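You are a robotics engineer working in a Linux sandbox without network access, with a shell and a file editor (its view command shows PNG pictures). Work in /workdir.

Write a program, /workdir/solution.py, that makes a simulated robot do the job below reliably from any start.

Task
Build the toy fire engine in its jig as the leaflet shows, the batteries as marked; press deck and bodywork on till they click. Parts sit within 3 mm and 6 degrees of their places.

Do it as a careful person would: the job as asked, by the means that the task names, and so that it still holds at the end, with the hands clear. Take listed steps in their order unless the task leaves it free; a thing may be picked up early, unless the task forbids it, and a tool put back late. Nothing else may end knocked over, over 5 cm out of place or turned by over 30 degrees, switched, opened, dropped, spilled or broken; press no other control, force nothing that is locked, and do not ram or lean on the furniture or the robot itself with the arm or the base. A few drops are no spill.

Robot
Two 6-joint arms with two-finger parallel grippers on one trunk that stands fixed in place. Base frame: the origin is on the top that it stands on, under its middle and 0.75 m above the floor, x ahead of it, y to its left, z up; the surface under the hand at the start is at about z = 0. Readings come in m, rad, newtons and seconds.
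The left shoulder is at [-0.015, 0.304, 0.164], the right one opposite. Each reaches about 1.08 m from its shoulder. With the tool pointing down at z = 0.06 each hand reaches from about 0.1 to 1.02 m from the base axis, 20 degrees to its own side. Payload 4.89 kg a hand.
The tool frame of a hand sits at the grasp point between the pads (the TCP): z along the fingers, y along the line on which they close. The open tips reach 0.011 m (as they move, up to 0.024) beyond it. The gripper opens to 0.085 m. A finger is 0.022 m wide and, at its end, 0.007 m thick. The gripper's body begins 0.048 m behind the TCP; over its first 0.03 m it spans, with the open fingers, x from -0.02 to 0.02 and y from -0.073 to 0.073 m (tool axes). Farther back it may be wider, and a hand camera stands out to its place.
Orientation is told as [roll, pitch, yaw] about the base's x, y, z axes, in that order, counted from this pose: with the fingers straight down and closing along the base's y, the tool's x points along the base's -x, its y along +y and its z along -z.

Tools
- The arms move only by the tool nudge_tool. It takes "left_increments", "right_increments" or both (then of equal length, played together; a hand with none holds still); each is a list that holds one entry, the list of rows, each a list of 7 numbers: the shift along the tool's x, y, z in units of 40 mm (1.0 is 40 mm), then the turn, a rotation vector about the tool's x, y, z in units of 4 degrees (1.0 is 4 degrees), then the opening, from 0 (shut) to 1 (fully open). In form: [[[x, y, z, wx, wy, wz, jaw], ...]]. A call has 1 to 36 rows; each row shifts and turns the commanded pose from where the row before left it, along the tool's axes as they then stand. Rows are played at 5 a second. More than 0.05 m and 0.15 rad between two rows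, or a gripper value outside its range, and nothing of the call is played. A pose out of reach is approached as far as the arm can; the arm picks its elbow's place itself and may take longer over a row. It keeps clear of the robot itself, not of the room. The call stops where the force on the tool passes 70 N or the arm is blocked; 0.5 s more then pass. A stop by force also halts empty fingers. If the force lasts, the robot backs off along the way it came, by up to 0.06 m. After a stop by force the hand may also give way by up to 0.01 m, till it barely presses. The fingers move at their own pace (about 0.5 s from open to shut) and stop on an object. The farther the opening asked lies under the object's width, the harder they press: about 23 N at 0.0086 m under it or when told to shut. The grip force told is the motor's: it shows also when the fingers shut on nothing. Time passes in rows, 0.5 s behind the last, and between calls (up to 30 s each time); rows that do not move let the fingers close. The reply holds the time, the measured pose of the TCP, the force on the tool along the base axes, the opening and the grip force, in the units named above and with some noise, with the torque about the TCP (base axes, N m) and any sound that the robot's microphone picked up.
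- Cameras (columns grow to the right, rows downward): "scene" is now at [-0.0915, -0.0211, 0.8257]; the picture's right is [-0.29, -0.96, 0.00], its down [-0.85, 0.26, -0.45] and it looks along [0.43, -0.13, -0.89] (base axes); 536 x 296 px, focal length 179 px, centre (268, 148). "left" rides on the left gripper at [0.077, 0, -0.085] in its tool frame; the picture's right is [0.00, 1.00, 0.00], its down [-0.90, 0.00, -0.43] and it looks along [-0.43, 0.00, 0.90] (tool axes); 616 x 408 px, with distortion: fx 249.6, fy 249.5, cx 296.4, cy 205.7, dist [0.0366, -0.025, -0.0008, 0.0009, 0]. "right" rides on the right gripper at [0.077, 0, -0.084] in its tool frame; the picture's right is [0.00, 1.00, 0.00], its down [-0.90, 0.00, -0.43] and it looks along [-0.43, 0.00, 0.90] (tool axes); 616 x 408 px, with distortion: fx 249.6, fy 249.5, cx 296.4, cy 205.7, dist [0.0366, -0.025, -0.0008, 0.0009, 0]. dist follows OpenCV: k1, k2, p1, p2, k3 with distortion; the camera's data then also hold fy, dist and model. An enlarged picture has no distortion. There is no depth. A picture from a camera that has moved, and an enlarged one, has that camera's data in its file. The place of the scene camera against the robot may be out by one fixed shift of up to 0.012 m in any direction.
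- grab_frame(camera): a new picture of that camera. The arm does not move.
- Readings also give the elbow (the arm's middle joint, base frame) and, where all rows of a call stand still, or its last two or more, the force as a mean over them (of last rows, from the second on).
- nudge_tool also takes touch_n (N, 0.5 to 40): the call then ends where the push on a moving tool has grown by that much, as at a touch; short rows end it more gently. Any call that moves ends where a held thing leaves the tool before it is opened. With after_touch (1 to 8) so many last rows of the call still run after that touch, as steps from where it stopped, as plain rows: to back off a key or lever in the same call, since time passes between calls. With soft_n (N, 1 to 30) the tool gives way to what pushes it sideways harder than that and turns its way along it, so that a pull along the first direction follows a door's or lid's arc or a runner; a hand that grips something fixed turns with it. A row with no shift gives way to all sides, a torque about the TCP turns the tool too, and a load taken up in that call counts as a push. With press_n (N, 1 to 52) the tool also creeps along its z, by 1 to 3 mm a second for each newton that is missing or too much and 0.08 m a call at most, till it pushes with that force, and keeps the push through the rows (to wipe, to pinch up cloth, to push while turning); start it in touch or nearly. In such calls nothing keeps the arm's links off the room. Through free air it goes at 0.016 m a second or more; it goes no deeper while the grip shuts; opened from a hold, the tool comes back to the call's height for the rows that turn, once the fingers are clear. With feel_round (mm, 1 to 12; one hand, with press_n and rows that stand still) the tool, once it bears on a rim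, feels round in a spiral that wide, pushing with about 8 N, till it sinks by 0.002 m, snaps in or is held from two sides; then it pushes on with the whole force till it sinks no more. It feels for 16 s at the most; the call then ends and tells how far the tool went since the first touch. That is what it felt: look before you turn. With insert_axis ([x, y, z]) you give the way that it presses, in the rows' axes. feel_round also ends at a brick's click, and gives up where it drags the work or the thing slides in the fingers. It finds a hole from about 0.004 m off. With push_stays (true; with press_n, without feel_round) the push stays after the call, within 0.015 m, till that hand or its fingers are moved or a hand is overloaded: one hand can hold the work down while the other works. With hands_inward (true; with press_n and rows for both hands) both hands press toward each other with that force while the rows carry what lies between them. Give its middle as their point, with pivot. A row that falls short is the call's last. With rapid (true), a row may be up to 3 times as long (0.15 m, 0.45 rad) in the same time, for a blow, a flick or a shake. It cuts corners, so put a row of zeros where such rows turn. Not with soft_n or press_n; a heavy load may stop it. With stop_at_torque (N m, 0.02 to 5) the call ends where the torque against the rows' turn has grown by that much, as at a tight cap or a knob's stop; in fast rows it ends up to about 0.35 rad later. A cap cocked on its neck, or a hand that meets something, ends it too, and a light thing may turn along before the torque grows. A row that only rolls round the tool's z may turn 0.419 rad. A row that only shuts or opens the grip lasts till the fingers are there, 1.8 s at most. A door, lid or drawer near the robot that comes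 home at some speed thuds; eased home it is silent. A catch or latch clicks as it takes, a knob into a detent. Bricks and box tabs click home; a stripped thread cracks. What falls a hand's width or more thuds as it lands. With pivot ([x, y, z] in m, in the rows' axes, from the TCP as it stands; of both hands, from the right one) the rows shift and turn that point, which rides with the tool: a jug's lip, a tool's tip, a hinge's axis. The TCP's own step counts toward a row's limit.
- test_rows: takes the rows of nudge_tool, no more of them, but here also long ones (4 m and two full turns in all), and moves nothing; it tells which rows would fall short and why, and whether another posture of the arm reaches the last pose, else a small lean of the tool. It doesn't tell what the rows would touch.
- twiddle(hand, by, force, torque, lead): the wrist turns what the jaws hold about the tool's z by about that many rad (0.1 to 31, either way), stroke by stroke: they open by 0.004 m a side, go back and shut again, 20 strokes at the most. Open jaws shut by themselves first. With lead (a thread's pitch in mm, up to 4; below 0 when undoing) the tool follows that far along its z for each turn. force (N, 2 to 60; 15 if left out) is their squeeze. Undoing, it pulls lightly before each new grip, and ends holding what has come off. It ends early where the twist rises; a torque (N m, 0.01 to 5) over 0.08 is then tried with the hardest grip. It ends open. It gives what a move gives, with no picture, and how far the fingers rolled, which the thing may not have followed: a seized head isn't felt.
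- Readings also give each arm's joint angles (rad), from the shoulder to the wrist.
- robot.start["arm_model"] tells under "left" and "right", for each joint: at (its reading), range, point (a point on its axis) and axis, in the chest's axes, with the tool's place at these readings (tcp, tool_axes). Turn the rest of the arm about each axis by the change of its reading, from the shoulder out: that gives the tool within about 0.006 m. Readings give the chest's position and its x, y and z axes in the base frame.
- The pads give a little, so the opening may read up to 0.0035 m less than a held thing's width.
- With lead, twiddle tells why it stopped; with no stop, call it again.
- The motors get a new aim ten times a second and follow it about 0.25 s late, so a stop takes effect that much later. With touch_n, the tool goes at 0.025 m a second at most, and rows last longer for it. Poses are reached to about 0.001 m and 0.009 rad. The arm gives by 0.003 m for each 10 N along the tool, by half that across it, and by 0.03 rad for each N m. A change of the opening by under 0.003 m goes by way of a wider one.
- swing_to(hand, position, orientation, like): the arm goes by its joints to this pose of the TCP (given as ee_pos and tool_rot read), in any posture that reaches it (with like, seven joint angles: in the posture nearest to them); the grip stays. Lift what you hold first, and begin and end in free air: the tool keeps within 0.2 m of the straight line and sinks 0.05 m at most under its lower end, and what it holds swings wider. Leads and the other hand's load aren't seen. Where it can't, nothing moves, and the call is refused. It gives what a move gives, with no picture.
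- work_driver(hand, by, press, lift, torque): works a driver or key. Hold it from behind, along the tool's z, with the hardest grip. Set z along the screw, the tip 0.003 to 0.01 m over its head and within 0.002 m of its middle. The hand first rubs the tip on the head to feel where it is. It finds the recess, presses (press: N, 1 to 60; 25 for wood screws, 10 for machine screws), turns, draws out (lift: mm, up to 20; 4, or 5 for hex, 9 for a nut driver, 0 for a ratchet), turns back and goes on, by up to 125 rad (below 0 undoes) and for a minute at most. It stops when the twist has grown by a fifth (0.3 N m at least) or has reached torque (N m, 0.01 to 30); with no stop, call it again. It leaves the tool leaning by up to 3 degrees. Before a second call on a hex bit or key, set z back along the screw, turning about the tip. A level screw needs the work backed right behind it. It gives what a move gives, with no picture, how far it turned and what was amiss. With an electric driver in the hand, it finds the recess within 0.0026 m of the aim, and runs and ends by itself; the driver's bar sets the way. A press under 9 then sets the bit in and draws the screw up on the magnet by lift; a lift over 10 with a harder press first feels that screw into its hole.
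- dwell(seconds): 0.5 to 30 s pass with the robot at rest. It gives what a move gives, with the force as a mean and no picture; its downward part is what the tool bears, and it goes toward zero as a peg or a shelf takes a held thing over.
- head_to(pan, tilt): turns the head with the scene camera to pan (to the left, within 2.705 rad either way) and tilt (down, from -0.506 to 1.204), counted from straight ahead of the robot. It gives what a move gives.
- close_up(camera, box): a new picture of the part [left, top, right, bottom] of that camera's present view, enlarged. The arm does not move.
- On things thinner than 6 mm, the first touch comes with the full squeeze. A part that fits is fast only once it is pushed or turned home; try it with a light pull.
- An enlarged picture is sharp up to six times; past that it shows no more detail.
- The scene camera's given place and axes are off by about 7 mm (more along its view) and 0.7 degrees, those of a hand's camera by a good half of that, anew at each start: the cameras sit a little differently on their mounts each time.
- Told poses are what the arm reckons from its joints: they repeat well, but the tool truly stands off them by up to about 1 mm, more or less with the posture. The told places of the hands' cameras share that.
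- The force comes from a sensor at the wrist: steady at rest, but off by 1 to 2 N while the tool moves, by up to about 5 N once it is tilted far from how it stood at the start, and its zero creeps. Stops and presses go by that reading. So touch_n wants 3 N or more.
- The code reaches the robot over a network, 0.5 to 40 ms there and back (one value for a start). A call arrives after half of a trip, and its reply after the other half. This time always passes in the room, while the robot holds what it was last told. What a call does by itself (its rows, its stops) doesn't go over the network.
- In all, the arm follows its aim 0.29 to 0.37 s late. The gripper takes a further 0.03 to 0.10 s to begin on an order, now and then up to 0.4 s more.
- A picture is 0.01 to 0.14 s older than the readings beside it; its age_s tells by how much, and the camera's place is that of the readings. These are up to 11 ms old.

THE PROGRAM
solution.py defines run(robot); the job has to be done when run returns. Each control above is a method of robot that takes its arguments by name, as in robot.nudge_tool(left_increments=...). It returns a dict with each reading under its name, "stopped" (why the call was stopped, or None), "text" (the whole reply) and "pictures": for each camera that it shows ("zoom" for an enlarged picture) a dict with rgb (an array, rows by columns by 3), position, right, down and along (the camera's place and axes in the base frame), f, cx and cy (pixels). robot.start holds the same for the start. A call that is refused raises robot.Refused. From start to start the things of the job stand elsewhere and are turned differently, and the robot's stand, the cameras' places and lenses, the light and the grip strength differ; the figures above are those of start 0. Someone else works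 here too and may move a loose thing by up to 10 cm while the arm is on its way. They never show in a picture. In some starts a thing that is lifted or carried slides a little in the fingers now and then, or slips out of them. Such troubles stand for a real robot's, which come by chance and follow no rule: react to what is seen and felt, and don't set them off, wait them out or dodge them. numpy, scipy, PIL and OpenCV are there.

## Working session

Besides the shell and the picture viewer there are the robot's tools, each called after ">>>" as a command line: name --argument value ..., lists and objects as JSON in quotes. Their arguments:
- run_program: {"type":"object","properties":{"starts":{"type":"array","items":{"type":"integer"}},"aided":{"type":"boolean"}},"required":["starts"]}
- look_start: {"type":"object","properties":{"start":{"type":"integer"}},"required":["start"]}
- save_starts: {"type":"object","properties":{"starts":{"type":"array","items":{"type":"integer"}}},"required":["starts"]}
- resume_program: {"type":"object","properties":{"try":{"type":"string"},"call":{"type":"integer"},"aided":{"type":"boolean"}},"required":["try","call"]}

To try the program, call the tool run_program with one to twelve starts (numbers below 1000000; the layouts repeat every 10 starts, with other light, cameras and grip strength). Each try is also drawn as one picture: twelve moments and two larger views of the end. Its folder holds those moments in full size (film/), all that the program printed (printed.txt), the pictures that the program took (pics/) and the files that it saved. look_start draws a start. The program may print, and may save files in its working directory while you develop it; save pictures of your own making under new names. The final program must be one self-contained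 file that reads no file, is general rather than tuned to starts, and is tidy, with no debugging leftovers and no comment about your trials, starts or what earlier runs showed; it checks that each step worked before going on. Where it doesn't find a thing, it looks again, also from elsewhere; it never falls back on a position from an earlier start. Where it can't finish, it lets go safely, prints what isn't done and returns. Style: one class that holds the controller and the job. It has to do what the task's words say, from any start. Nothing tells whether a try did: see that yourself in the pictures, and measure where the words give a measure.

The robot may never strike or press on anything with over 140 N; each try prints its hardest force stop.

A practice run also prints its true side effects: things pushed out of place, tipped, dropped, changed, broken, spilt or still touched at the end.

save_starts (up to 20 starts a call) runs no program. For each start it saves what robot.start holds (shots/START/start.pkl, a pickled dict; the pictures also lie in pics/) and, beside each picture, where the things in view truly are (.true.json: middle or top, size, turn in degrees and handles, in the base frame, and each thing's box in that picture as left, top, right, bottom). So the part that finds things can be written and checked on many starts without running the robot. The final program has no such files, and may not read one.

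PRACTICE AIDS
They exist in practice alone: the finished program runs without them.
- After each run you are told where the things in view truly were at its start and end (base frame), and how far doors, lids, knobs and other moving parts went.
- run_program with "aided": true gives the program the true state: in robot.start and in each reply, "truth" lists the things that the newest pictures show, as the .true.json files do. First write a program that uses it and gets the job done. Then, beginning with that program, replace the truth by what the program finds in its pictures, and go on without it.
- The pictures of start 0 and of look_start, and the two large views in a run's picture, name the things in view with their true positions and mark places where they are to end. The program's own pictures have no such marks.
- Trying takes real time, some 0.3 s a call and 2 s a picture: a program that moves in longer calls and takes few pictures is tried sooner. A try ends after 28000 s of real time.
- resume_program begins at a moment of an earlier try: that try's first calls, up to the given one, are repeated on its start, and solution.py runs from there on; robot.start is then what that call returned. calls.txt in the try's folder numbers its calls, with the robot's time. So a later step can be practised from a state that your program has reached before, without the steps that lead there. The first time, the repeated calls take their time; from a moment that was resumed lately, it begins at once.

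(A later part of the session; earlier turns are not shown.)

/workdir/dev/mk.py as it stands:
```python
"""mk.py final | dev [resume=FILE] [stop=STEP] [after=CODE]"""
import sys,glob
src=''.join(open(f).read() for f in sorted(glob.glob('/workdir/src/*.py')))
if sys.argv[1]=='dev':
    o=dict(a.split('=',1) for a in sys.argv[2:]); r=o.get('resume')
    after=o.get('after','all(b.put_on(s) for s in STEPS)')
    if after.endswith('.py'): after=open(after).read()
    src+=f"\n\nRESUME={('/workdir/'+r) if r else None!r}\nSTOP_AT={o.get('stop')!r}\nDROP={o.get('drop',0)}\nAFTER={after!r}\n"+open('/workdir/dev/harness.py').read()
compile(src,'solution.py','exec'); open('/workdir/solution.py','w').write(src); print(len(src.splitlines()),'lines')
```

>>> resume_program --try "033_start176" --call 71 --aided true

```text
start 176: the program ran to its end; ended at 210 s after 13 calls; force stops 0; side effects: none; picture: runs/034_start176/film.png
truly, at the start (base frame, m): chassis middle [0.164, -0.119, 0.015], turned 68.0 degrees; wheel axle middle [0.488, 0.113, 0.022], turned 67.0 degrees; wheel axle middle [0.22, 0.107, 0.022], turned 79.0 degrees; wheel axle middle [0.461, -0.002, 0.022], turned 170.0 degrees; drive gearbox middle [0.355, -0.168, 0.011], turned -82.0 degrees; penlight battery middle [0.467, -0.139, 0.012], turned -3.0 degrees; penlight battery middle [0.465, -0.185, 0.012], turned -3.0 degrees; bench seat middle [0.459, -0.37, 0.017], turned -60.0 degrees; hose reel middle [0.4, -0.331, 0.01], turned -103.0 degrees; hose reel middle [0.342, -0.305, 0.01], turned -19.0 degrees; deck middle [0.251, -0.614, 0.018], turned 86.0 degrees; cab middle [0.148, -0.607, 0.029], turned 67.0 degrees; light bar middle [0.48, -0.46, 0.008], turned -131.0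 degrees; tank body middle [0.381, -0.585, 0.029], turned 47.0 degrees; turntable middle [0.408, -0.459, 0.012], turned 139.0 degrees; ladder middle [0.191, -0.378, 0.006], turned 84.0 degrees
truly, at the end (base frame, m): chassis middle [0.164, -0.119, 0.015], turned 68.0 degrees; wheel axle middle [0.488, 0.113, 0.022], turned 67.0 degrees; wheel axle middle [0.22, 0.107, 0.022], turned 79.0 degrees; wheel axle middle [0.461, -0.002, 0.022], turned 170.0 degrees; drive gearbox middle [0.355, -0.168, 0.011], turned -82.0 degrees; penlight battery middle [0.467, -0.139, 0.012], turned -3.0 degrees; penlight battery middle [0.465, -0.185, 0.012], turned -3.0 degrees; bench seat middle [0.459, -0.37, 0.017], turned -60.0 degrees; hose reel middle [0.4, -0.331, 0.01], turned -103.0 degrees; hose reel middle [0.342, -0.305, 0.01], turned -19.0 degrees; deck middle [0.251, -0.614, 0.018], turned 86.0 degrees; cab middle [0.148, -0.607, 0.029], turned 67.0 degrees; light bar middle [0.48, -0.46, 0.008], turned -131.0 degrees; tank body middle [0.381, -0.585, 0.029], turned 47.0 degrees; turntable middle [0.408, -0.459, 0.012], turned 139.0 degrees; ladder middle [0.312, -0.774, 0.006], turned 30.0 degrees
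[('ladder', '(312.0,-774.0,0.0 y30.0)')]
calls 84 t 209.6 wall 77
```

```bash
cd /workdir; cut -c1-200 runs/034_start176/log.txt; sleep 100; cut -c1-330 dev/o1.txt; python dev/mk.py dev
```

```text
== prepare (call 71, t 162, wall 0)
  PICK ladder right cost 6.4 lean 40 room 6.0 at (141.0,-408.5,0.0 y80.8) goal (312.0,-774.0,0.0 y30.0) tilt 0 w 26
73 t189.6 nudge r 29  (165.0,-264.0,95.5 y80.8) F [-2.0, -1.4, 0.5] w42.1 g0 
74 close_up right
   rec 74 ladder (141.0,-408.5,0.0 y80.8) -> (140.7,-408.9,-0.0 y80.9) q 0.56
   TRUE loose ladder [-0.1, -0.3, -0.0] yaw 0.1 tilt 0
76 t191.5 nudge r 3  (158.3,-304.7,46.5 y80.7) F [-1.7, -0.7, 0.5] w42.1 g0 
77 t193.3 nudge r 2 {'touch_n': 4} (155.7,-321.4,27.0 y80.8) F [-2.1, -1.1, 0.2] w42.1 g0 
78 t194.3 nudge r 1  (155.7,-321.4,26.9 y80.8) F [-1.9, -1.1, 0.3] w28.9 g0 
79 t195.4 nudge r 1  (155.6,-321.3,26.9 y80.8) F [-1.9, -1.2, 0.8] w26.1 g26 
81 t202.1 nudge r 28  (388.9,-729.5,66.1 y30.1) F [-0.5, -1.1, 1.2] w26.1 g26 
82 t207.1 nudge r 23 {'touch_n': 4} (389.5,-729.8,26.7 y30.1) F [-0.1, -0.8, 1.7] w26.1 g25 stopped in row 23 (right hand): TOUCH
83 t208.1 nudge r 1  (389.4,-729.8,26.8 y30.0) F [-0.5, -0.6, 1.8] w30.8 g0 
84 t209.6 nudge r 4  (388.8,-729.5,95.6 y30.0) F [-0.5, -0.9, 0.8] w30.8 g0 
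calls 84 t 209.6 wall 77
0 9s True [dec>R3.2/20d] cha:R0.9 axl:R0.2 axl:R0.3 axl:R0.2 bat:R0.4 bat:R0.4 gea:L3.7 dec:R2.3 ree:R0.1 ree:R0.1 sea:R0.6 tan:R0.6 cab:R0.6 tur:R0.4 lig:R0.3 lad:R0.4
1 15s True [ree>R2.3/10d] [lig>L5.6/20d] cha:L0.2 axl:L0.1 axl:L0.4 axl:L1.2/15d bat:L0.3 bat:L0.6 gea:L0.6 dec:R2.4 ree:R0.1 ree:R0.2 sea:R0.6 tan:R0.6 cab:R0.8 tur:R0.5 lig:R0.8 lad:R0.4
2 28s True cha:R3.4/20d/s12 axl:R0.2 axl:R0.4 axl:R0.9 bat:R0.6 bat:R1.7/10d gea:R0.7 dec:R0.7/s20 ree:R0.3 ree:R0.9/10d sea:R1.7 tan:R0.2 cab:R0.1 tur:R1.0/g5 lig:R0.3 lad:R0.1
3 23s True [ree>L6.3/30d/g5] cha:L3.3/20d axl:L0.2 axl:L0.2 axl:L1.4/15d bat:L0.3 bat:L0.5 gea:L0.2 dec:L2.1/20d ree:L0.1 ree:L1.2/10d sea:L3.8/20d tan:L0.2 cab:R3.5 tur:R0.8 lig:R0.5 lad:R0.2
4 8s True cha:R0.8 axl:R0.3 axl:R0.4 axl:R0.3 bat:R0.4 bat:R0.4 gea:R0.8 dec:R0.6 ree:R0.1 ree:L3.3 sea:R2.2 tan:R1.5/10d cab:R0.5 tur:R0.4 lig:R0.2 lad:R0.4
5 8s True cha:R6.4/20d axl:R0.9 axl:L1.7 axl:L0.4 bat:L0.3 bat:L0.5 gea:L4.1/20d/g4 dec:L0.2 ree:L0.1 ree:L0.3 sea:L0.5 tan:L0.2 cab:L1.0/10d tur:L1.3/10d lig:L0.5 lad:L0.2
6 27s True [lad>R9.9/40d/g4] cha:R1.0 axl:R0.2 axl:R0.3 axl:R0.3 bat:R0.5 bat:R0.4 gea:R3.3/10d/g1 dec:R0.9/s16 ree:R0.1 ree:R3.5/20d/g2 sea:R0.5 tan:R0.7 cab:R2.6/20d/s14 tur:R0.4 lig:R0.2 lad:R2.7/20d
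7 49s True [sea>R3.9/20d/g2] [dec>R0.9/10d] cha:R4.7/20d/s11 axl:R0.3 axl:R0.3 axl:R0.2 bat:R1.1 [bat>R0.5] bat:R4.9/30d gea:R1.2 dec:R4.7/s7 ree:R0.2 ree:R1.8/10d sea:R0.3 tan:R1.1 cab:R0.5 tur:R0.8 lig:R0.3 lad:R2.8/20d/s13
8 10s True [lad>L4.4] cha:L0.7 axl:L0.3 axl:L0.3 axl:L0.6 bat:L0.4 bat:L0.6 gea:L0.9 dec:R3.1/10d ree:R0.1 ree:R0.1 sea:L4.4/10d tan:R2.0 cab:R0.2 tur:R0.3 lig:R2.1/10d/g3 lad:R0.6
9 7s True [cha>R2.6/10d/s14] cha:R0.8 axl:R0.4 axl:R0.4 axl:R0.7 bat:R0.7 bat:R1.7/10d gea:R0.3 dec:R0.1 ree:R0.4 ree:R2.1/20d sea:R1.5/10d tan:R0.1 cab:R0.7 tur:R0.5 lig:R0.3 lad:R0.6
2076 lines
```

```bash
cd /workdir; export OMP_NUM_THREADS=1 OPENBLAS_NUM_THREADS=1; cp -r src src_bak10; (nice python dev/rand.py 0 32 > dev/o2.txt 2>&1 &); echo started
```

```text
started
```

>>> run_program --starts '[180,181,182,183,184,185,186,187,188,189]' --aided true

```text
start 180: the program ran to its end; ended at 687 s after 451 calls; force stops 0; side effects: none; picture: runs/035_start180/film.png
truly, at the start (base frame, m): chassis middle [0.155, 0.008, 0.015], turned 69.0 degrees; wheel axle middle [0.243, 0.228, 0.022], turned -3.0 degrees; wheel axle middle [0.35, 0.201, 0.022], turned -94.0 degrees; wheel axle middle [0.387, -0.299, 0.022], turned 50.0 degrees; drive gearbox middle [0.09, -0.241, 0.011], turned -31.0 degrees; penlight battery middle [0.448, -0.112, 0.012], turned 1.0 degrees; penlight battery middle [0.449, -0.159, 0.012], turned 1.0 degrees; bench seat middle [0.425, -0.447, 0.017], turned 2.0 degrees; hose reel middle [0.467, -0.288, 0.01], turned -73.0 degrees; hose reel middle [0.283, -0.052, 0.01], turned 94.0 degrees; deck middle [0.154, -0.565, 0.018], turned -4.0 degrees; cab middle [0.395, -0.755, 0.029], turned 7.0 degrees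; light bar middle [0.515, -0.542, 0.008], turned -149.0 degrees; tank body middle [0.366, -0.592, 0.029], turned 88.0 degrees; turntable middle [0.456, -0.381, 0.012], turned -90.0 degrees; ladder middle [0.45, -0.59, 0.006], turned -98.0 degrees
truly, at the end (base frame, m): chassis middle [0.275, -0.279, 0.037], turned -90.0 degrees; wheel axle middle [0.276, -0.38, 0.034], turned -90.0 degrees; wheel axle middle [0.275, -0.238, 0.034], turned -90.0 degrees; wheel axle middle [0.275, -0.166, 0.034], turned 90.0 degrees; penlight battery middle [0.289, -0.202, 0.033], turned -90.0 degrees; penlight battery middle [0.261, -0.202, 0.033], turned 90.0 degrees; bench seat middle [0.275, -0.367, 0.076], turned -90.0 degrees; hose reel middle [0.26, -0.169, 0.062], turned -43.0 degrees; hose reel middle [0.289, -0.169, 0.062], turned 63.0 degrees; deck middle [0.275, -0.282, 0.049], turned -90.0 degrees; cab middle [0.275, -0.378, 0.081], turned -90.0 degrees; light bar middle [0.275, -0.391, 0.112], turned -90.0 degrees; tank body middle [0.275, -0.272, 0.081], turned -90.0 degrees; turntable middle [0.274, -0.222, 0.108], turned -90.0 degrees; ladder middle [0.274, -0.29, 0.116], turned -90.0 degrees; carton of ladders middle [0.65, -0.72, 0.055], turned -92.0 degrees
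pick failed battery 164
pressed ladder True 1 -> 0 449
The fire engine is built.
calls 451 t 687.2 wall 1133

start 181: the program ran to its end; ended at 995 s after 636 calls; force stops 0; side effects: none; picture: runs/035_start181/film.png
truly, at the start (base frame, m): chassis middle [0.243, 0.03, 0.015], turned -92.0 degrees; wheel axle middle [0.407, 0.214, 0.022], turned 132.0 degrees; wheel axle middle [0.065, -0.119, 0.022], turned 117.0 degrees; wheel axle middle [0.164, -0.221, 0.022], turned -177.0 degrees; drive gearbox middle [0.365, -0.238, 0.011], turned -97.0 degrees; penlight battery middle [0.439, -0.085, 0.012], turned 2.0 degrees; penlight battery middle [0.441, -0.131, 0.012], turned 2.0 degrees; bench seat middle [0.164, -0.115, 0.017], turned -45.0 degrees; hose reel middle [0.321, -0.098, 0.01], turned -9.0 degrees; hose reel middle [0.342, -0.382, 0.01], turned 64.0 degrees; deck middle [0.171, -0.688, 0.018], turned -48.0 degrees; cab middle [0.353, -0.702, 0.029], turned 52.0 degrees; light bar middle [0.104, -0.288, 0.008], turned 31.0 degrees; tank body middle [0.365, -0.492, 0.029], turned 92.0 degrees; turntable middle [0.404, -0.345, 0.012], turned 131.0 degrees; ladder middle [0.48, -0.621, 0.006], turned -68.0 degrees
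truly, at the end (base frame, m): chassis middle [0.275, -0.28, 0.037], turned -90.0 degrees; wheel axle middle [0.276, -0.237, 0.034], turned 90.0 degrees; wheel axle middle [0.276, -0.38, 0.034], turned -90.0 degrees; wheel axle middle [0.276, -0.165, 0.034], turned -90.0 degrees; bench seat middle [0.275, -0.368, 0.076], turned -90.0 degrees; hose reel middle [0.29, -0.168, 0.062], turned -70.0 degrees; hose reel middle [0.261, -0.169, 0.062], turned 34.0 degrees; deck middle [0.275, -0.283, 0.049], turned -90.0 degrees; cab middle [0.275, -0.379, 0.081], turned -90.0 degrees; light bar middle [0.275, -0.392, 0.112], turned 90.0 degrees; tank body middle [0.275, -0.273, 0.081], turned -90.0 degrees; turntable middle [0.275, -0.223, 0.108], turned -90.0 degrees; ladder middle [0.276, -0.291, 0.116], turned -89.0 degrees; carton of ladders middle [0.65, -0.72, 0.055], turned -92.0 degrees; leaflet middle [0.612, -0.277, 0.133], turned -90.0 degrees
found lightbar 65 (103.9,-287.6,0.0 y-149.1) up [-0.0, -0.0, 1.0] err [0.0, -0.0, 0.0] yaw 31.0 tilt 0
pick failed lightbar 71
found axle 127 (24.1,-139.5,0.0 y115.0) up [0.0, -0.0, 1.0] err [-0.0, 0.0, 0.0] yaw 115.0 tilt 6
carry failed axle 137 ng left the tool; the commanded pose is 
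put back axle 148
found axle 173 (434.7,240.4,0.0 y131.9) up [0.0, -0.0, 1.0] err [-1.0, -1.0, 0.0] yaw 132.0 tilt 2
carry failed axle 182 ng left the tool; the commanded pose is 
put back axle 193
put back axle 208
found axle 269 (36.1,-161.0,0.0 y114.9) up [0.0, 0.0, 1.0] err [-0.0, -1.0, 0.0] yaw 115.0 tilt 75
pick failed axle 275
put back axle 286
put back axle 301
found axle 319 (46.2,-181.7,0.0 y114.5) up [0.0, -0.0, 1.0] err [-0.0, -0.0, 0.0] yaw -65.0 tilt 144
pick failed axle 328
slid right battery 389 [0.1, -0.0, -0.0] [-0.0, 0.0, 0.0]
pressed ladder True 1 -> 0 634
The fire engine is built.
calls 636 t 994.9 wall 1616

start 182: the program ran to its end; ended at 667 s after 460 calls; force stops 0; side effects: none; picture: runs/035_start182/film.png
truly, at the start (base frame, m): chassis middle [0.112, -0.178, 0.015], turned 42.0 degrees; wheel axle middle [0.372, -0.437, 0.022], turned -143.0 degrees; wheel axle middle [0.153, -0.598, 0.022], turned 172.0 degrees; wheel axle middle [0.486, -0.217, 0.022], turned -164.0 degrees; drive gearbox middle [0.419, -0.566, 0.011], turned 105.0 degrees; penlight battery middle [0.468, -0.415, 0.012], turned -8.0 degrees; penlight battery middle [0.462, -0.461, 0.012], turned -8.0 degrees; bench seat middle [0.483, -0.734, 0.017], turned 84.0 degrees; hose reel middle [0.454, -0.314, 0.01], turned -12.0 degrees; hose reel middle [0.487, -0.838, 0.01], turned 109.0 degrees; deck middle [0.107, -0.958, 0.018], turned 85.0 degrees; cab middle [0.352, -0.983, 0.029], turned -103.0 degrees; light bar middle [0.489, -0.621, 0.008], turned 113.0 degrees; tank body middle [0.274, -0.823, 0.029], turned -123.0 degrees; turntable middle [0.353, -0.685, 0.012], turned 16.0 degrees; ladder middle [0.414, -0.833, 0.006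], turned -97.0 degrees
truly, at the end (base frame, m): chassis middle [0.274, -0.58, 0.037], turned -90.0 degrees; wheel axle middle [0.275, -0.681, 0.034], turned 90.0 degrees; wheel axle middle [0.274, -0.539, 0.034], turned -90.0 degrees; wheel axle middle [0.275, -0.466, 0.034], turned 90.0 degrees; drive gearbox middle [0.274, -0.609, 0.037], turned -90.0 degrees; penlight battery middle [0.289, -0.503, 0.033], turned -90.0 degrees; penlight battery middle [0.26, -0.503, 0.033], turned 90.0 degrees; bench seat middle [0.274, -0.669, 0.076], turned -90.0 degrees; hose reel middle [0.289, -0.469, 0.062], turned -45.0 degrees; hose reel middle [0.26, -0.469, 0.062], turned 138.0 degrees; deck middle [0.274, -0.583, 0.049], turned -90.0 degrees; cab middle [0.274, -0.679, 0.081], turned -90.0 degrees; light bar middle [0.274, -0.692, 0.112], turned 90.0 degrees; tank body middle [0.274, -0.573, 0.081], turned -90.0 degrees; turntable middle [0.275, -0.523, 0.108], turned -90.0 degrees; ladder middle [0.275, -0.591, 0.116], turned -90.0 degrees
found axle 99 (314.3,-507.5,16.5 y80.9) up [-0.0, 0.4, 0.92] err [0.0, -0.0, -0.0] yaw 67.0 tilt 38
carry failed axle 108 ng left the tool; the commanded pose is 
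found axle 129 (148.0,-632.9,0.0 y-7.9) up [0.0, 0.0, 1.0] err [-0.0, -0.0, 0.0] yaw 172.0 tilt 0
carry failed axle 138 ng left the tool; the commanded pose is 
slid middle axle 149 [2.5, 0.2, 0.0] [-0.0, -0.1, 0.0]
slid left reel 285 [0.1, 0.1, -2.7] [0.0, -0.0, 0.0]
slid seat 329 [-0.0, 0.0, -3.2] [0.0, 0.1, 0.1]
pressed ladder True 1 -> 0 458
The fire engine is built.
calls 460 t 666.7 wall 1205

start 183: the program ran to its end; ended at 748 s after 512 calls; force stops 0; side effects: none; picture: runs/035_start183/film.png
truly, at the start (base frame, m): chassis middle [0.262, 0.386, 0.015], turned -82.0 degrees; wheel axle middle [0.509, 0.48, 0.022], turned 18.0 degrees; wheel axle middle [0.041, 0.25, 0.022], turned -146.0 degrees; wheel axle middle [0.061, 0.125, 0.022], turned 77.0 degrees; drive gearbox middle [0.376, 0.102, 0.011], turned -89.0 degrees; penlight battery middle [0.463, 0.204, 0.012], turned 8.0 degrees; penlight battery middle [0.47, 0.158, 0.012], turned 8.0 degrees; bench seat middle [0.085, 0.026, 0.017], turned -8.0 degrees; hose reel middle [0.555, 0.275, 0.01], turned 172.0 degrees; hose reel middle [0.521, -0.338, 0.01], turned 98.0 degrees; deck middle [0.223, -0.346, 0.018], turned -106.0 degrees; cab middle [0.479, -0.456, 0.029], turned -49.0 degrees; light bar middle [0.29, -0.167, 0.008], turned -95.0 degrees; tank body middle [0.428, -0.225, 0.029], turned -79.0 degrees; turntable middle [0.192, -0.033, 0.012], turned -40.0 degrees; ladder middle [0.42, -0.1, 0.006], turned -169.0 degrees
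truly, at the end (base frame, m): chassis middle [0.276, 0.02, 0.037], turned -90.0 degrees; wheel axle middle [0.276, 0.062, 0.034], turned -90.0 degrees; wheel axle middle [0.276, -0.08, 0.034], turned -90.0 degrees; wheel axle middle [0.276, 0.134, 0.034], turned 90.0 degrees; drive gearbox middle [0.276, -0.009, 0.037], turned -90.0 degrees; penlight battery middle [0.288, 0.098, 0.033], turned -90.0 degrees; penlight battery middle [0.261, 0.097, 0.033], turned 90.0 degrees; bench seat middle [0.276, -0.068, 0.076], turned -90.0 degrees; hose reel middle [0.261, 0.131, 0.062], turned 172.0 degrees; hose reel middle [0.29, 0.131, 0.062], turned 130.0 degrees; deck middle [0.276, 0.017, 0.049], turned -90.0 degrees; cab middle [0.275, -0.079, 0.081], turned -90.0 degrees; light bar middle [0.275, -0.092, 0.112], turned -91.0 degrees; tank body middle [0.276, 0.027, 0.081], turned -90.0 degrees; turntable middle [0.276, 0.077, 0.108], turned -91.0 degrees; ladder middle [0.275, 0.009, 0.116], turned -90.0 degrees
slid gearbox 215 [0.0, 0.0, -0.0] [0.0, 0.0, -0.0]
pick failed seat 296
slid seat 310 [2.2, -0.0, -0.0] [0.0, 0.3, 0.0]
set_in seat False 309 42
put back seat 351
slid seat 366 [-1.2, -0.1, -0.0] [0.0, 0.4, 0.0]
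pick failed cab 403
slid turntable 437 [-0.2, 0.1, 0.0] [-0.0, -0.0, 1.7]
set_in turntable True 436 9
pressed turntable True 1 -> 0 459
pressed ladder True 1 -> 0 510
The fire engine is built.
calls 512 t 748.3 wall 1414

start 184: the program ran to its end; ended at 709 s after 465 calls; force stops 0; side effects: none; picture: runs/035_start184/film.png
truly, at the start (base frame, m): chassis middle [0.179, 0.112, 0.015], turned 78.0 degrees; wheel axle middle [0.259, 0.176, 0.022], turned -12.0 degrees; wheel axle middle [0.453, 0.227, 0.022], turned -55.0 degrees; wheel axle middle [0.374, -0.092, 0.022], turned 177.0 degrees; drive gearbox middle [0.16, -0.119, 0.011], turned 85.0 degrees; penlight battery middle [0.46, -0.107, 0.012], turned -6.0 degrees; penlight battery middle [0.455, -0.153, 0.012], turned -6.0 degrees; bench seat middle [0.468, -0.616, 0.017], turned 167.0 degrees; hose reel middle [0.21, -0.262, 0.01], turned -176.0 degrees; hose reel middle [0.46, 0.018, 0.01], turned 165.0 degrees; deck middle [0.354, -0.63, 0.018], turned -84.0 degrees; cab middle [0.413, -0.356, 0.029], turned 37.0 degrees; light bar middle [0.384, -0.273, 0.008], turned -99.0 degrees; tank body middle [0.086, -0.622, 0.029], turned 111.0 degrees; turntable middle [0.446, -0.713, 0.012], turned -110.0 degrees; ladder middle [0.488, -0.383, 0.006], turned -90.0 degrees
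truly, at the end (base frame, m): chassis middle [0.276, -0.279, 0.037], turned -90.0 degrees; wheel axle middle [0.276, -0.238, 0.034], turned -90.0 degrees; wheel axle middle [0.277, -0.166, 0.034], turned -90.0 degrees; wheel axle middle [0.276, -0.379, 0.034], turned 90.0 degrees; drive gearbox middle [0.276, -0.308, 0.037], turned -90.0 degrees; penlight battery middle [0.261, -0.202, 0.033], turned 90.0 degrees; bench seat middle [0.276, -0.368, 0.076], turned -90.0 degrees; hose reel middle [0.261, -0.168, 0.062], turned -176.0 degrees; hose reel middle [0.29, -0.169, 0.062], turned 135.0 degrees; deck middle [0.276, -0.282, 0.049], turned -90.0 degrees; cab middle [0.276, -0.378, 0.081], turned -90.0 degrees; light bar middle [0.276, -0.391, 0.112], turned -90.0 degrees; tank body middle [0.276, -0.272, 0.081], turned -90.0 degrees; turntable middle [0.276, -0.222, 0.108], turned -90.0 degrees; ladder middle [0.275, -0.29, 0.116], turned -90.0 degrees; carton of ladders middle [0.65, -0.72, 0.055], turned -92.0 degrees
pick failed ladder 39
slid middle axle 108 [-2.7, 0.1, -0.0] [0.0, 0.1, 0.0]
slid front axle 130 [-0.3, 0.0, -5.6] [0.2, -0.0, -0.2]
found battery 186 (426.4,-45.6,0.0 y10.8) up [-0.0, -0.0, 1.0] err [1.0, 1.0, -0.0] yaw 11.0 tilt 129
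carry failed battery 195 ng left the tool; the commanded pose is 
slid gearbox 228 [-0.3, 0.1, -4.4] [-0.0, 0.4, -0.0]
slid cab 380 [-0.3, -0.3, -5.5] [0.0, 0.0, -0.1]
pressed ladder True 1 -> 0 463
The fire engine is built.
calls 465 t 709.4 wall 1237

start 185: the program ran to its end; ended at 650 s after 445 calls; force stops 0; side effects: none; picture: runs/035_start185/film.png
truly, at the start (base frame, m): chassis middle [0.21, 0.343, 0.015], turned 70.0 degrees; wheel axle middle [0.343, 0.608, 0.024], turned -149.0 degrees; wheel axle middle [0.461, 0.58, 0.022], turned -89.0 degrees; wheel axle middle [0.404, 0.414, 0.024], turned 6.0 degrees; drive gearbox middle [0.349, 0.257, 0.011], turned 109.0 degrees; penlight battery middle [0.433, 0.258, 0.012], turned -5.0 degrees; penlight battery middle [0.429, 0.211, 0.012], turned -5.0 degrees; bench seat middle [0.381, 0.087, 0.017], turned 38.0 degrees; hose reel middle [0.434, 0.013, 0.01], turned -74.0 degrees; hose reel middle [0.202, -0.033, 0.01], turned -51.0 degrees; deck middle [0.129, -0.143, 0.018], turned -93.0 degrees; cab middle [0.293, -0.369, 0.029], turned -83.0 degrees; light bar middle [0.188, 0.176, 0.008], turned 83.0 degrees; tank body middle [0.289, -0.166, 0.029], turned -118.0 degrees; turntable middle [0.51, -0.176, 0.012], turned 180.0 degrees; ladder middle [0.41, -0.136, 0.006], turned -72.0 degrees
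truly, at the end (base frame, m): chassis middle [0.275, 0.119, 0.037], turned -90.0 degrees; wheel axle middle [0.276, 0.161, 0.034], turned 90.0 degrees; wheel axle middle [0.276, 0.019, 0.034], turned 90.0 degrees; wheel axle middle [0.276, 0.233, 0.034], turned 90.0 degrees; drive gearbox middle [0.275, 0.09, 0.037], turned -90.0 degrees; penlight battery middle [0.29, 0.196, 0.033], turned -90.0 degrees; penlight battery middle [0.262, 0.196, 0.033], turned 90.0 degrees; bench seat middle [0.275, 0.031, 0.076], turned -90.0 degrees; hose reel middle [0.29, 0.23, 0.062], turned -43.0 degrees; hose reel middle [0.261, 0.23, 0.062], turned -51.0 degrees; deck middle [0.275, 0.116, 0.049], turned -90.0 degrees; cab middle [0.275, 0.02, 0.081], turned -90.0 degrees; light bar middle [0.275, 0.007, 0.112], turned 91.0 degrees; tank body middle [0.275, 0.126, 0.081], turned -90.0 degrees; turntable middle [0.275, 0.176, 0.108], turned -90.0 degrees; ladder middle [0.276, 0.108, 0.116], turned -90.0 degrees
slid front axle 131 [1.4, 0.3, -0.0] [-0.0, -0.1, -0.0]
slid left battery 156 [0.2, 0.1, -0.0] [-0.0, 0.1, -0.0]
slid right battery 178 [-0.3, -0.1, -0.0] [-0.0, 0.1, 0.0]
slid gearbox 200 [0.7, 0.1, -0.0] [0.0, 0.0, 0.0]
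set_in turntable True 357 28
pressed ladder True 1 -> 0 443
The fire engine is built.
calls 445 t 649.5 wall 1186

start 186: the program ran to its end; ended at 732 s after 475 calls; force stops 0; side effects: none; picture: runs/035_start186/film.png
truly, at the start (base frame, m): chassis middle [0.164, -0.119, 0.015], turned 68.0 degrees; wheel axle middle [0.488, 0.113, 0.022], turned 67.0 degrees; wheel axle middle [0.22, 0.107, 0.022], turned 79.0 degrees; wheel axle middle [0.461, -0.002, 0.022], turned 170.0 degrees; drive gearbox middle [0.355, -0.168, 0.011], turned -82.0 degrees; penlight battery middle [0.467, -0.139, 0.012], turned -3.0 degrees; penlight battery middle [0.465, -0.185, 0.012], turned -3.0 degrees; bench seat middle [0.459, -0.37, 0.017], turned -60.0 degrees; hose reel middle [0.4, -0.331, 0.01], turned -103.0 degrees; hose reel middle [0.342, -0.305, 0.01], turned -19.0 degrees; deck middle [0.251, -0.614, 0.018], turned 86.0 degrees; cab middle [0.148, -0.607, 0.029], turned 67.0 degrees; light bar middle [0.48, -0.46, 0.008], turned -131.0 degrees; tank body middle [0.381, -0.585, 0.029], turned 47.0 degrees; turntable middle [0.408, -0.459, 0.012], turned 139.0 degrees; carton of ladders middle [0.65, -0.72, 0.055], turned -92.0 degrees
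truly, at the end (base frame, m): chassis middle [0.276, -0.279, 0.037], turned -90.0 degrees; wheel axle middle [0.276, -0.166, 0.034], turned 90.0 degrees; wheel axle middle [0.276, -0.237, 0.034], turned 90.0 degrees; wheel axle middle [0.276, -0.379, 0.034], turned 90.0 degrees; drive gearbox middle [0.276, -0.308, 0.037], turned -90.0 degrees; penlight battery middle [0.29, -0.201, 0.033], turned -90.0 degrees; penlight battery middle [0.262, -0.203, 0.033], turned 90.0 degrees; bench seat middle [0.276, -0.368, 0.076], turned -90.0 degrees; hose reel middle [0.29, -0.169, 0.062], turned -73.0 degrees; hose reel middle [0.261, -0.169, 0.062], turned -19.0 degrees; deck middle [0.276, -0.282, 0.049], turned -90.0 degrees; cab middle [0.276, -0.378, 0.081], turned -90.0 degrees; light bar middle [0.276, -0.391, 0.112], turned -90.0 degrees; tank body middle [0.276, -0.272, 0.081], turned -90.0 degrees; turntable middle [0.276, -0.222, 0.108], turned -90.0 degrees; ladder middle [0.276, -0.29, 0.116], turned -90.0 degrees
pick failed ladder 42
found ladder 55 (181.6,-300.0,0.0 y83.6) up [0.0, 0.0, 1.0] err [0.0, 0.0, -0.0] yaw 84.0 tilt 0
pick failed ladder 64
pick failed gearbox 216
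slid deck 250 [-0.5, 0.2, -0.0] [0.0, 0.0, -0.0]
415 heard: snap, pop | stopped in row 10 (right hand): the force on the tool changed by as muc
pressed lightbar True 1 -> 1 431
pressed turntable True 1 -> 1 439
pressed cab True 1 -> 0 445
pressed ladder True 1 -> 0 473
The fire engine is built.
calls 475 t 732.4 wall 1375

start 187: the program ran to its end; ended at 775 s after 464 calls; force stops 0; side effects: none; picture: runs/035_start187/film.png
truly, at the start (base frame, m): chassis middle [0.136, -0.215, 0.015], turned -11.0 degrees; wheel axle middle [0.201, -0.012, 0.022], turned 58.0 degrees; wheel axle middle [0.438, -0.011, 0.022], turned -118.0 degrees; wheel axle middle [0.349, -0.255, 0.024], turned -5.0 degrees; drive gearbox middle [0.478, -0.157, 0.011], turned 119.0 degrees; penlight battery middle [0.43, -0.41, 0.012], turned 24.0 degrees; penlight battery middle [0.448, -0.452, 0.012], turned 24.0 degrees; bench seat middle [0.204, -0.525, 0.017], turned -10.0 degrees; hose reel middle [0.518, -0.729, 0.01], turned 25.0 degrees; hose reel middle [0.208, -0.703, 0.01], turned 167.0 degrees; deck middle [0.092, -0.666, 0.018], turned 103.0 degrees; cab middle [0.395, -0.604, 0.029], turned -176.0 degrees; light bar middle [0.414, -0.331, 0.008], turned -78.0 degrees; tank body middle [0.359, -0.746, 0.029], turned -61.0 degrees; turntable middle [0.46, -0.747, 0.012], turned 69.0 degrees; ladder middle [0.277, -0.912, 0.006], turned -22.0 degrees
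truly, at the end (base frame, m): chassis middle [0.276, -0.481, 0.037], turned -90.0 degrees; wheel axle middle [0.276, -0.438, 0.034], turned -90.0 degrees; wheel axle middle [0.275, -0.581, 0.034], turned 90.0 degrees; wheel axle middle [0.276, -0.367, 0.034], turned -90.0 degrees; drive gearbox middle [0.276, -0.509, 0.037], turned -90.0 degrees; penlight battery middle [0.29, -0.403, 0.033], turned -90.0 degrees; penlight battery middle [0.261, -0.403, 0.033], turned 90.0 degrees; hose reel middle [0.262, -0.37, 0.062], turned 174.0 degrees; hose reel middle [0.291, -0.369, 0.062], turned -133.0 degrees; deck middle [0.276, -0.484, 0.049], turned -90.0 degrees; cab middle [0.275, -0.58, 0.081], turned -90.0 degrees; light bar middle [0.275, -0.593, 0.112], turned -90.0 degrees; tank body middle [0.276, -0.474, 0.081], turned -90.0 degrees; turntable middle [0.276, -0.424, 0.108], turned -90.0 degrees; ladder middle [0.275, -0.492, 0.116], turned -90.0 degrees; leaflet middle [0.607, -0.473, 0.133], turned -92.0 degrees
pressed ladder True 1 -> 0 462
The fire engine is built.
calls 464 t 775.2 wall 1378

start 188: the program ran to its end; ended at 840 s after 509 calls; force stops 0; side effects: none; picture: runs/035_start188/film.png
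truly, at the start (base frame, m): chassis middle [0.165, 0.004, 0.015], turned 82.0 degrees; wheel axle middle [0.232, 0.224, 0.022], turned -89.0 degrees; wheel axle middle [0.313, -0.027, 0.024], turned 160.0 degrees; wheel axle middle [0.491, 0.124, 0.022], turned -141.0 degrees; drive gearbox middle [0.368, -0.178, 0.011], turned -76.0 degrees; penlight battery middle [0.47, -0.147, 0.012], turned 12.0 degrees; penlight battery middle [0.48, -0.192, 0.012], turned 12.0 degrees; bench seat middle [0.196, -0.243, 0.017], turned 90.0 degrees; hose reel middle [0.43, -0.33, 0.01], turned -117.0 degrees; hose reel middle [0.404, -0.084, 0.01], turned -11.0 degrees; deck middle [0.147, -0.622, 0.018], turned 134.0 degrees; light bar middle [0.355, -0.293, 0.008], turned -44.0 degrees; tank body middle [0.522, -0.508, 0.029], turned 2.0 degrees; turntable middle [0.381, -0.407, 0.012], turned 173.0 degrees; ladder middle [0.113, -0.272, 0.006], turned 112.0 degrees; leaflet middle [0.624, -0.21, 0.133], turned -91.0 degrees
truly, at the end (base frame, m): chassis middle [0.275, -0.279, 0.037], turned -90.0 degrees; wheel axle middle [0.275, -0.165, 0.034], turned -90.0 degrees; wheel axle middle [0.275, -0.379, 0.034], turned 90.0 degrees; wheel axle middle [0.276, -0.238, 0.034], turned -90.0 degrees; drive gearbox middle [0.276, -0.308, 0.037], turned -90.0 degrees; penlight battery middle [0.29, -0.201, 0.033], turned -90.0 degrees; penlight battery middle [0.262, -0.202, 0.033], turned 90.0 degrees; bench seat middle [0.276, -0.368, 0.076], turned -90.0 degrees; hose reel middle [0.29, -0.169, 0.062], turned -86.0 degrees; hose reel middle [0.261, -0.168, 0.062], turned -8.0 degrees; deck middle [0.275, -0.282, 0.049], turned -90.0 degrees; cab middle [0.275, -0.378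, 0.081], turned -90.0 degrees; light bar middle [0.275, -0.391, 0.112], turned -90.0 degrees; tank body middle [0.275, -0.272, 0.081], turned -90.0 degrees; turntable middle [0.275, -0.222, 0.108], turned -90.0 degrees; ladder middle [0.275, -0.29, 0.116], turned -90.0 degrees
pick failed ladder 62
found ladder 77 (60.9,-281.0,0.0 y113.8) up [0.0, 0.0, 1.0] err [0.0, -0.0, -0.0] yaw 114.0 tilt 0
pick failed ladder 83
slid front axle 178 [-0.3, 0.4, -6.4] [0.3, -0.0, -0.1]
slid left battery 203 [-0.1, -0.0, 0.0] [-0.0, 0.1, -0.0]
slid deck 269 [-1.0, 0.0, -0.0] [-0.0, 0.0, 0.0]
slid seat 338 [0.3, 0.0, -2.7] [-0.0, 0.0, 0.1]
set_in seat True 337 40
slid tank 399 [-0.2, -0.1, -1.5] [0.0, 0.7, -0.0]
pressed ladder True 1 -> 0 507
The fire engine is built.
calls 509 t 839.9 wall 1486

start 189: the program ran to its end; ended at 674 s after 454 calls; force stops 0; side effects: none; picture: runs/035_start189/film.png
truly, at the start (base frame, m): chassis middle [0.097, -0.224, 0.015], turned -150.0 degrees; wheel axle middle [0.309, -0.108, 0.022], turned 96.0 degrees; wheel axle middle [0.47, -0.197, 0.022], turned 60.0 degrees; wheel axle middle [0.23, -0.313, 0.022], turned -40.0 degrees; drive gearbox middle [0.385, -0.518, 0.011], turned -101.0 degrees; penlight battery middle [0.472, -0.393, 0.012], turned 3.0 degrees; penlight battery middle [0.475, -0.439, 0.012], turned 3.0 degrees; bench seat middle [0.511, -0.29, 0.017], turned 159.0 degrees; hose reel middle [0.149, -0.598, 0.01], turned -118.0 degrees; hose reel middle [0.345, -0.709, 0.01], turned -9.0 degrees; deck middle [0.255, -0.876, 0.018], turned -89.0 degrees; cab middle [0.446, -0.997, 0.029], turned 155.0 degrees; light bar middle [0.099, -0.734, 0.008], turned -162.0 degrees; tank body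 middle [0.344, -0.863, 0.029], turned -90.0 degrees; turntable middle [0.479, -0.593, 0.012], turned -69.0 degrees; ladder middle [0.483, -0.866, 0.006], turned -145.0 degrees
truly, at the end (base frame, m): chassis middle [0.275, -0.581, 0.037], turned -90.0 degrees; wheel axle middle [0.275, -0.538, 0.034], turned -90.0 degrees; wheel axle middle [0.275, -0.466, 0.034], turned -90.0 degrees; wheel axle middle [0.275, -0.681, 0.034], turned -90.0 degrees; drive gearbox middle [0.275, -0.61, 0.037], turned -90.0 degrees; penlight battery middle [0.289, -0.503, 0.033], turned -90.0 degrees; penlight battery middle [0.261, -0.504, 0.033], turned 90.0 degrees; bench seat middle [0.275, -0.669, 0.076], turned -90.0 degrees; hose reel middle [0.26, -0.47, 0.062], turned -58.0 degrees; hose reel middle [0.289, -0.469, 0.062], turned -10.0 degrees; deck middle [0.275, -0.584, 0.049], turned -90.0 degrees; cab middle [0.275, -0.68, 0.081], turned -90.0 degrees; light bar middle [0.275, -0.693, 0.112], turned -90.0 degrees; tank body middle [0.275, -0.574, 0.081], turned -90.0 degrees; turntable middle [0.275, -0.524, 0.108], turned -90.0 degrees; ladder middle [0.275, -0.592, 0.116], turned -90.0 degrees
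put back axle 125
429 heard: snap, pop | stopped in row 15 (right hand): the force on the tool changed by as muc
pressed ladder True 1 -> 1 430
pressed ladder True 1 -> 1 438
pressed lightbar True 1 -> 1 446
pressed turntable True 1 -> 0 452
The fire engine is built.
calls 454 t 674.4 wall 1188
```

```bash
cd /workdir; cut -c1-60 dev/o2.txt | grep -c True; grep -v True dev/o2.txt | cut -c1-400; grep -B12 "put back axle" runs/035_start181/log.txt runs/035_start189/log.txt | grep "PICK\|fit\|TRUE held\|put back\|nudge" | cut -d/ -f3- | cut -c1-170 | sed 's/log.txt.//' | head -70
```

```text
32
142 t261.6 nudge r 2  (-8.9,-153.9,76.7 y114.7) F [-0.7, -0.1, -0.6] w30.0 g0 
143 t263.2 nudge r 2 {'touch_n': 4} (-9.1,-154.4,57.0 y114.7) F [-0.3, 0.8, -0.2] w30.0 g0 
144 t264.1 nudge r 1  (-8.8,-154.6,57.0 y114.7) F [-0.4, -0.1, 0.0] w17.1 g0 
145 t265.1 nudge r 1  (-8.8,-154.6,57.0 y114.7) F [0.1, 0.1, -0.1] w14.1 g35 
147 t268.8 nudge r 15  (238.6,-166.2,94.2 y90.3) F [-0.5, 0.1, -0.7] w14.1 g35 
   fit 148 axle d [-0.5, 0.2, -0.0] [0.0, 0.0, 0.0] q 0.10
   fit 148 axle d [-0.0, 0.1, 11.1] [0.0, -0.0, -0.0] q 0.09
   TRUE held axle [-16.2, -0.4, 0.2] yaw 0.7 tilt 48
put back axle 148
187 t335.2 nudge l 2  (408.1,215.9,77.9 y-47.9) F [-0.8, 0.1, 0.8] w30.3 g0 
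188 t336.8 nudge l 2 {'touch_n': 4} (408.1,215.9,57.2 y-47.9) F [-0.7, 1.3, -0.2] w30.3 g0 
189 t337.8 nudge l 1  (408.1,215.8,57.2 y-47.9) F [-0.3, 0.4, 0.3] w17.1 g0 
190 t338.8 nudge l 1  (408.1,215.8,57.1 y-47.9) F [-0.7, 0.4, 0.2] w13.5 g34 
192 t343.3 nudge l 19  (238.3,-166.1,95.2 y-90.1) F [-1.0, -0.2, -0.2] w13.5 g34 
   fit 193 axle d [1.2, -0.1, 0.0] [-0.0, -0.0, -0.0] q 0.13
   fit 193 axle d [0.1, 0.1, 7.8] [-0.0, -0.0, -0.1] q 0.13
   TRUE held axle [-13.2, -0.4, -0.4] yaw 0.1 tilt 37
put back axle 193
202 t357.7 nudge l 2  (167.1,-256.2,77.3 y3.0) F [-0.5, 0.1, -0.1] w29.7 g0 
203 t359.3 nudge l 2 {'touch_n': 4} (167.1,-256.0,57.1 y2.9) F [-1.6, 0.1, 0.3] w29.7 g0 
204 t360.3 nudge l 1  (167.1,-256.0,57.1 y2.9) F [-1.7, 0.2, 0.1] w16.8 g0 
205 t361.3 nudge l 1  (167.1,-255.9,57.1 y2.9) F [-1.4, 0.4, 0.7] w13.5 g39 
207 t366.1 nudge l 21  (238.1,-166.1,94.2 y-89.8) F [-1.4, 1.1, -0.3] w13.5 g39 
   fit 208 axle d [-1.3, 0.1, 0.0] [0.0, 0.1, 0.0] q 0.16
   fit 208 axle d [-0.0, -0.2, -7.5] [-0.1, 0.0, 0.1] q 0.22
   TRUE held axle [-4.3, -0.2, -1.2] yaw -0.2 tilt 11
put back axle 208
280 t467.1 nudge l 2  (72.2,-154.6,79.3 y-65.3) F [-1.0, 0.3, 0.4] w29.7 g0 
281 t468.8 nudge l 2 {'touch_n': 4} (72.3,-155.0,55.6 y-65.3) F [0.2, -0.1, 1.1] w29.7 g0 
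282 t469.8 nudge l 1  (72.2,-154.9,55.5 y-65.3) F [-0.5, 0.2, 0.7] w16.8 g0 
283 t470.8 nudge l 1  (72.2,-154.9,55.5 y-65.3) F [-0.3, -0.1, 0.7] w13.5 g39 
285 t475.6 nudge l 21  (310.3,-380.5,92.9 y-89.9) F [-0.6, -0.2, 0.1] w13.5 g40 
   fit 286 axle d [-0.3, -0.4, -0.0] [0.0, 0.0, 0.0] q 0.12
   fit 286 axle d [-0.0, -0.5, 1.7] [0.0, 0.0, 0.0] q 0.12
   TRUE held axle [11.9, -0.3, 0.9] yaw -0.1 tilt 93
put back axle 286
295 t488.0 nudge l 2  (76.1,-160.2,79.9 y-65.4) F [0.6, 0.1, 0.3] w29.7 g0 
296 t489.9 nudge l 2 {'touch_n': 4} (75.8,-159.8,52.6 y-65.4) F [0.2, 0.6, 0.5] w29.7 g0 
297 t490.9 nudge l 1  (75.8,-159.8,52.6 y-65.4) F [0.0, 0.2, 0.8] w16.5 g0 
298 t492.1 nudge l 1  (75.8,-159.8,52.6 y-65.4) F [0.0, 0.3, 1.0] w13.5 g40 
300 t497.4 nudge l 23  (310.9,-379.3,93.1 y-89.8) F [-0.9, 0.1, -0.6] w13.5 g40 
   fit 301 axle d [-0.5, -0.2, 0.0] [0.0, 0.0, 0.0] q 0.08
   fit 301 axle d [0.0, -0.3, 7.6] [-0.0, 0.0, 0.1] q 0.11
   TRUE held axle [15.6, -0.0, 8.3] yaw 58.8 tilt 90
put back axle 301
119 t200.1 nudge r 2  (253.5,-285.8,77.6 y-40.5) F [-0.4, -0.4, 0.7] w29.6 g0 
120 t201.7 nudge r 2 {'touch_n': 4} (253.3,-286.2,57.7 y-40.5) F [-0.5, -0.3, 0.6] w29.6 g0 
121 t202.8 nudge r 1  (253.2,-286.1,57.6 y-40.5) F [-0.6, -0.3, 1.0] w16.4 g0 
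122 t203.9 nudge r 1  (253.2,-286.2,57.6 y-40.5) F [-0.6, -0.5, 0.4] w13.6 g29 
124 t208.4 nudge r 19  (311.0,-679.7,95.2 y-90.3) F [0.1, -0.3, 0.2] w13.6 g29 
   fit 125 axle d [0.9, 0.1, 0.0] [-0.0, -0.0, -0.0] q 0.11
   fit 125 axle d [0.0, 0.3, -5.3] [0.0, 0.0, -0.0] q 0.10
   TRUE held axle [-13.8, -0.0, -0.8] yaw 0.3 tilt 137
put back axle 125
```

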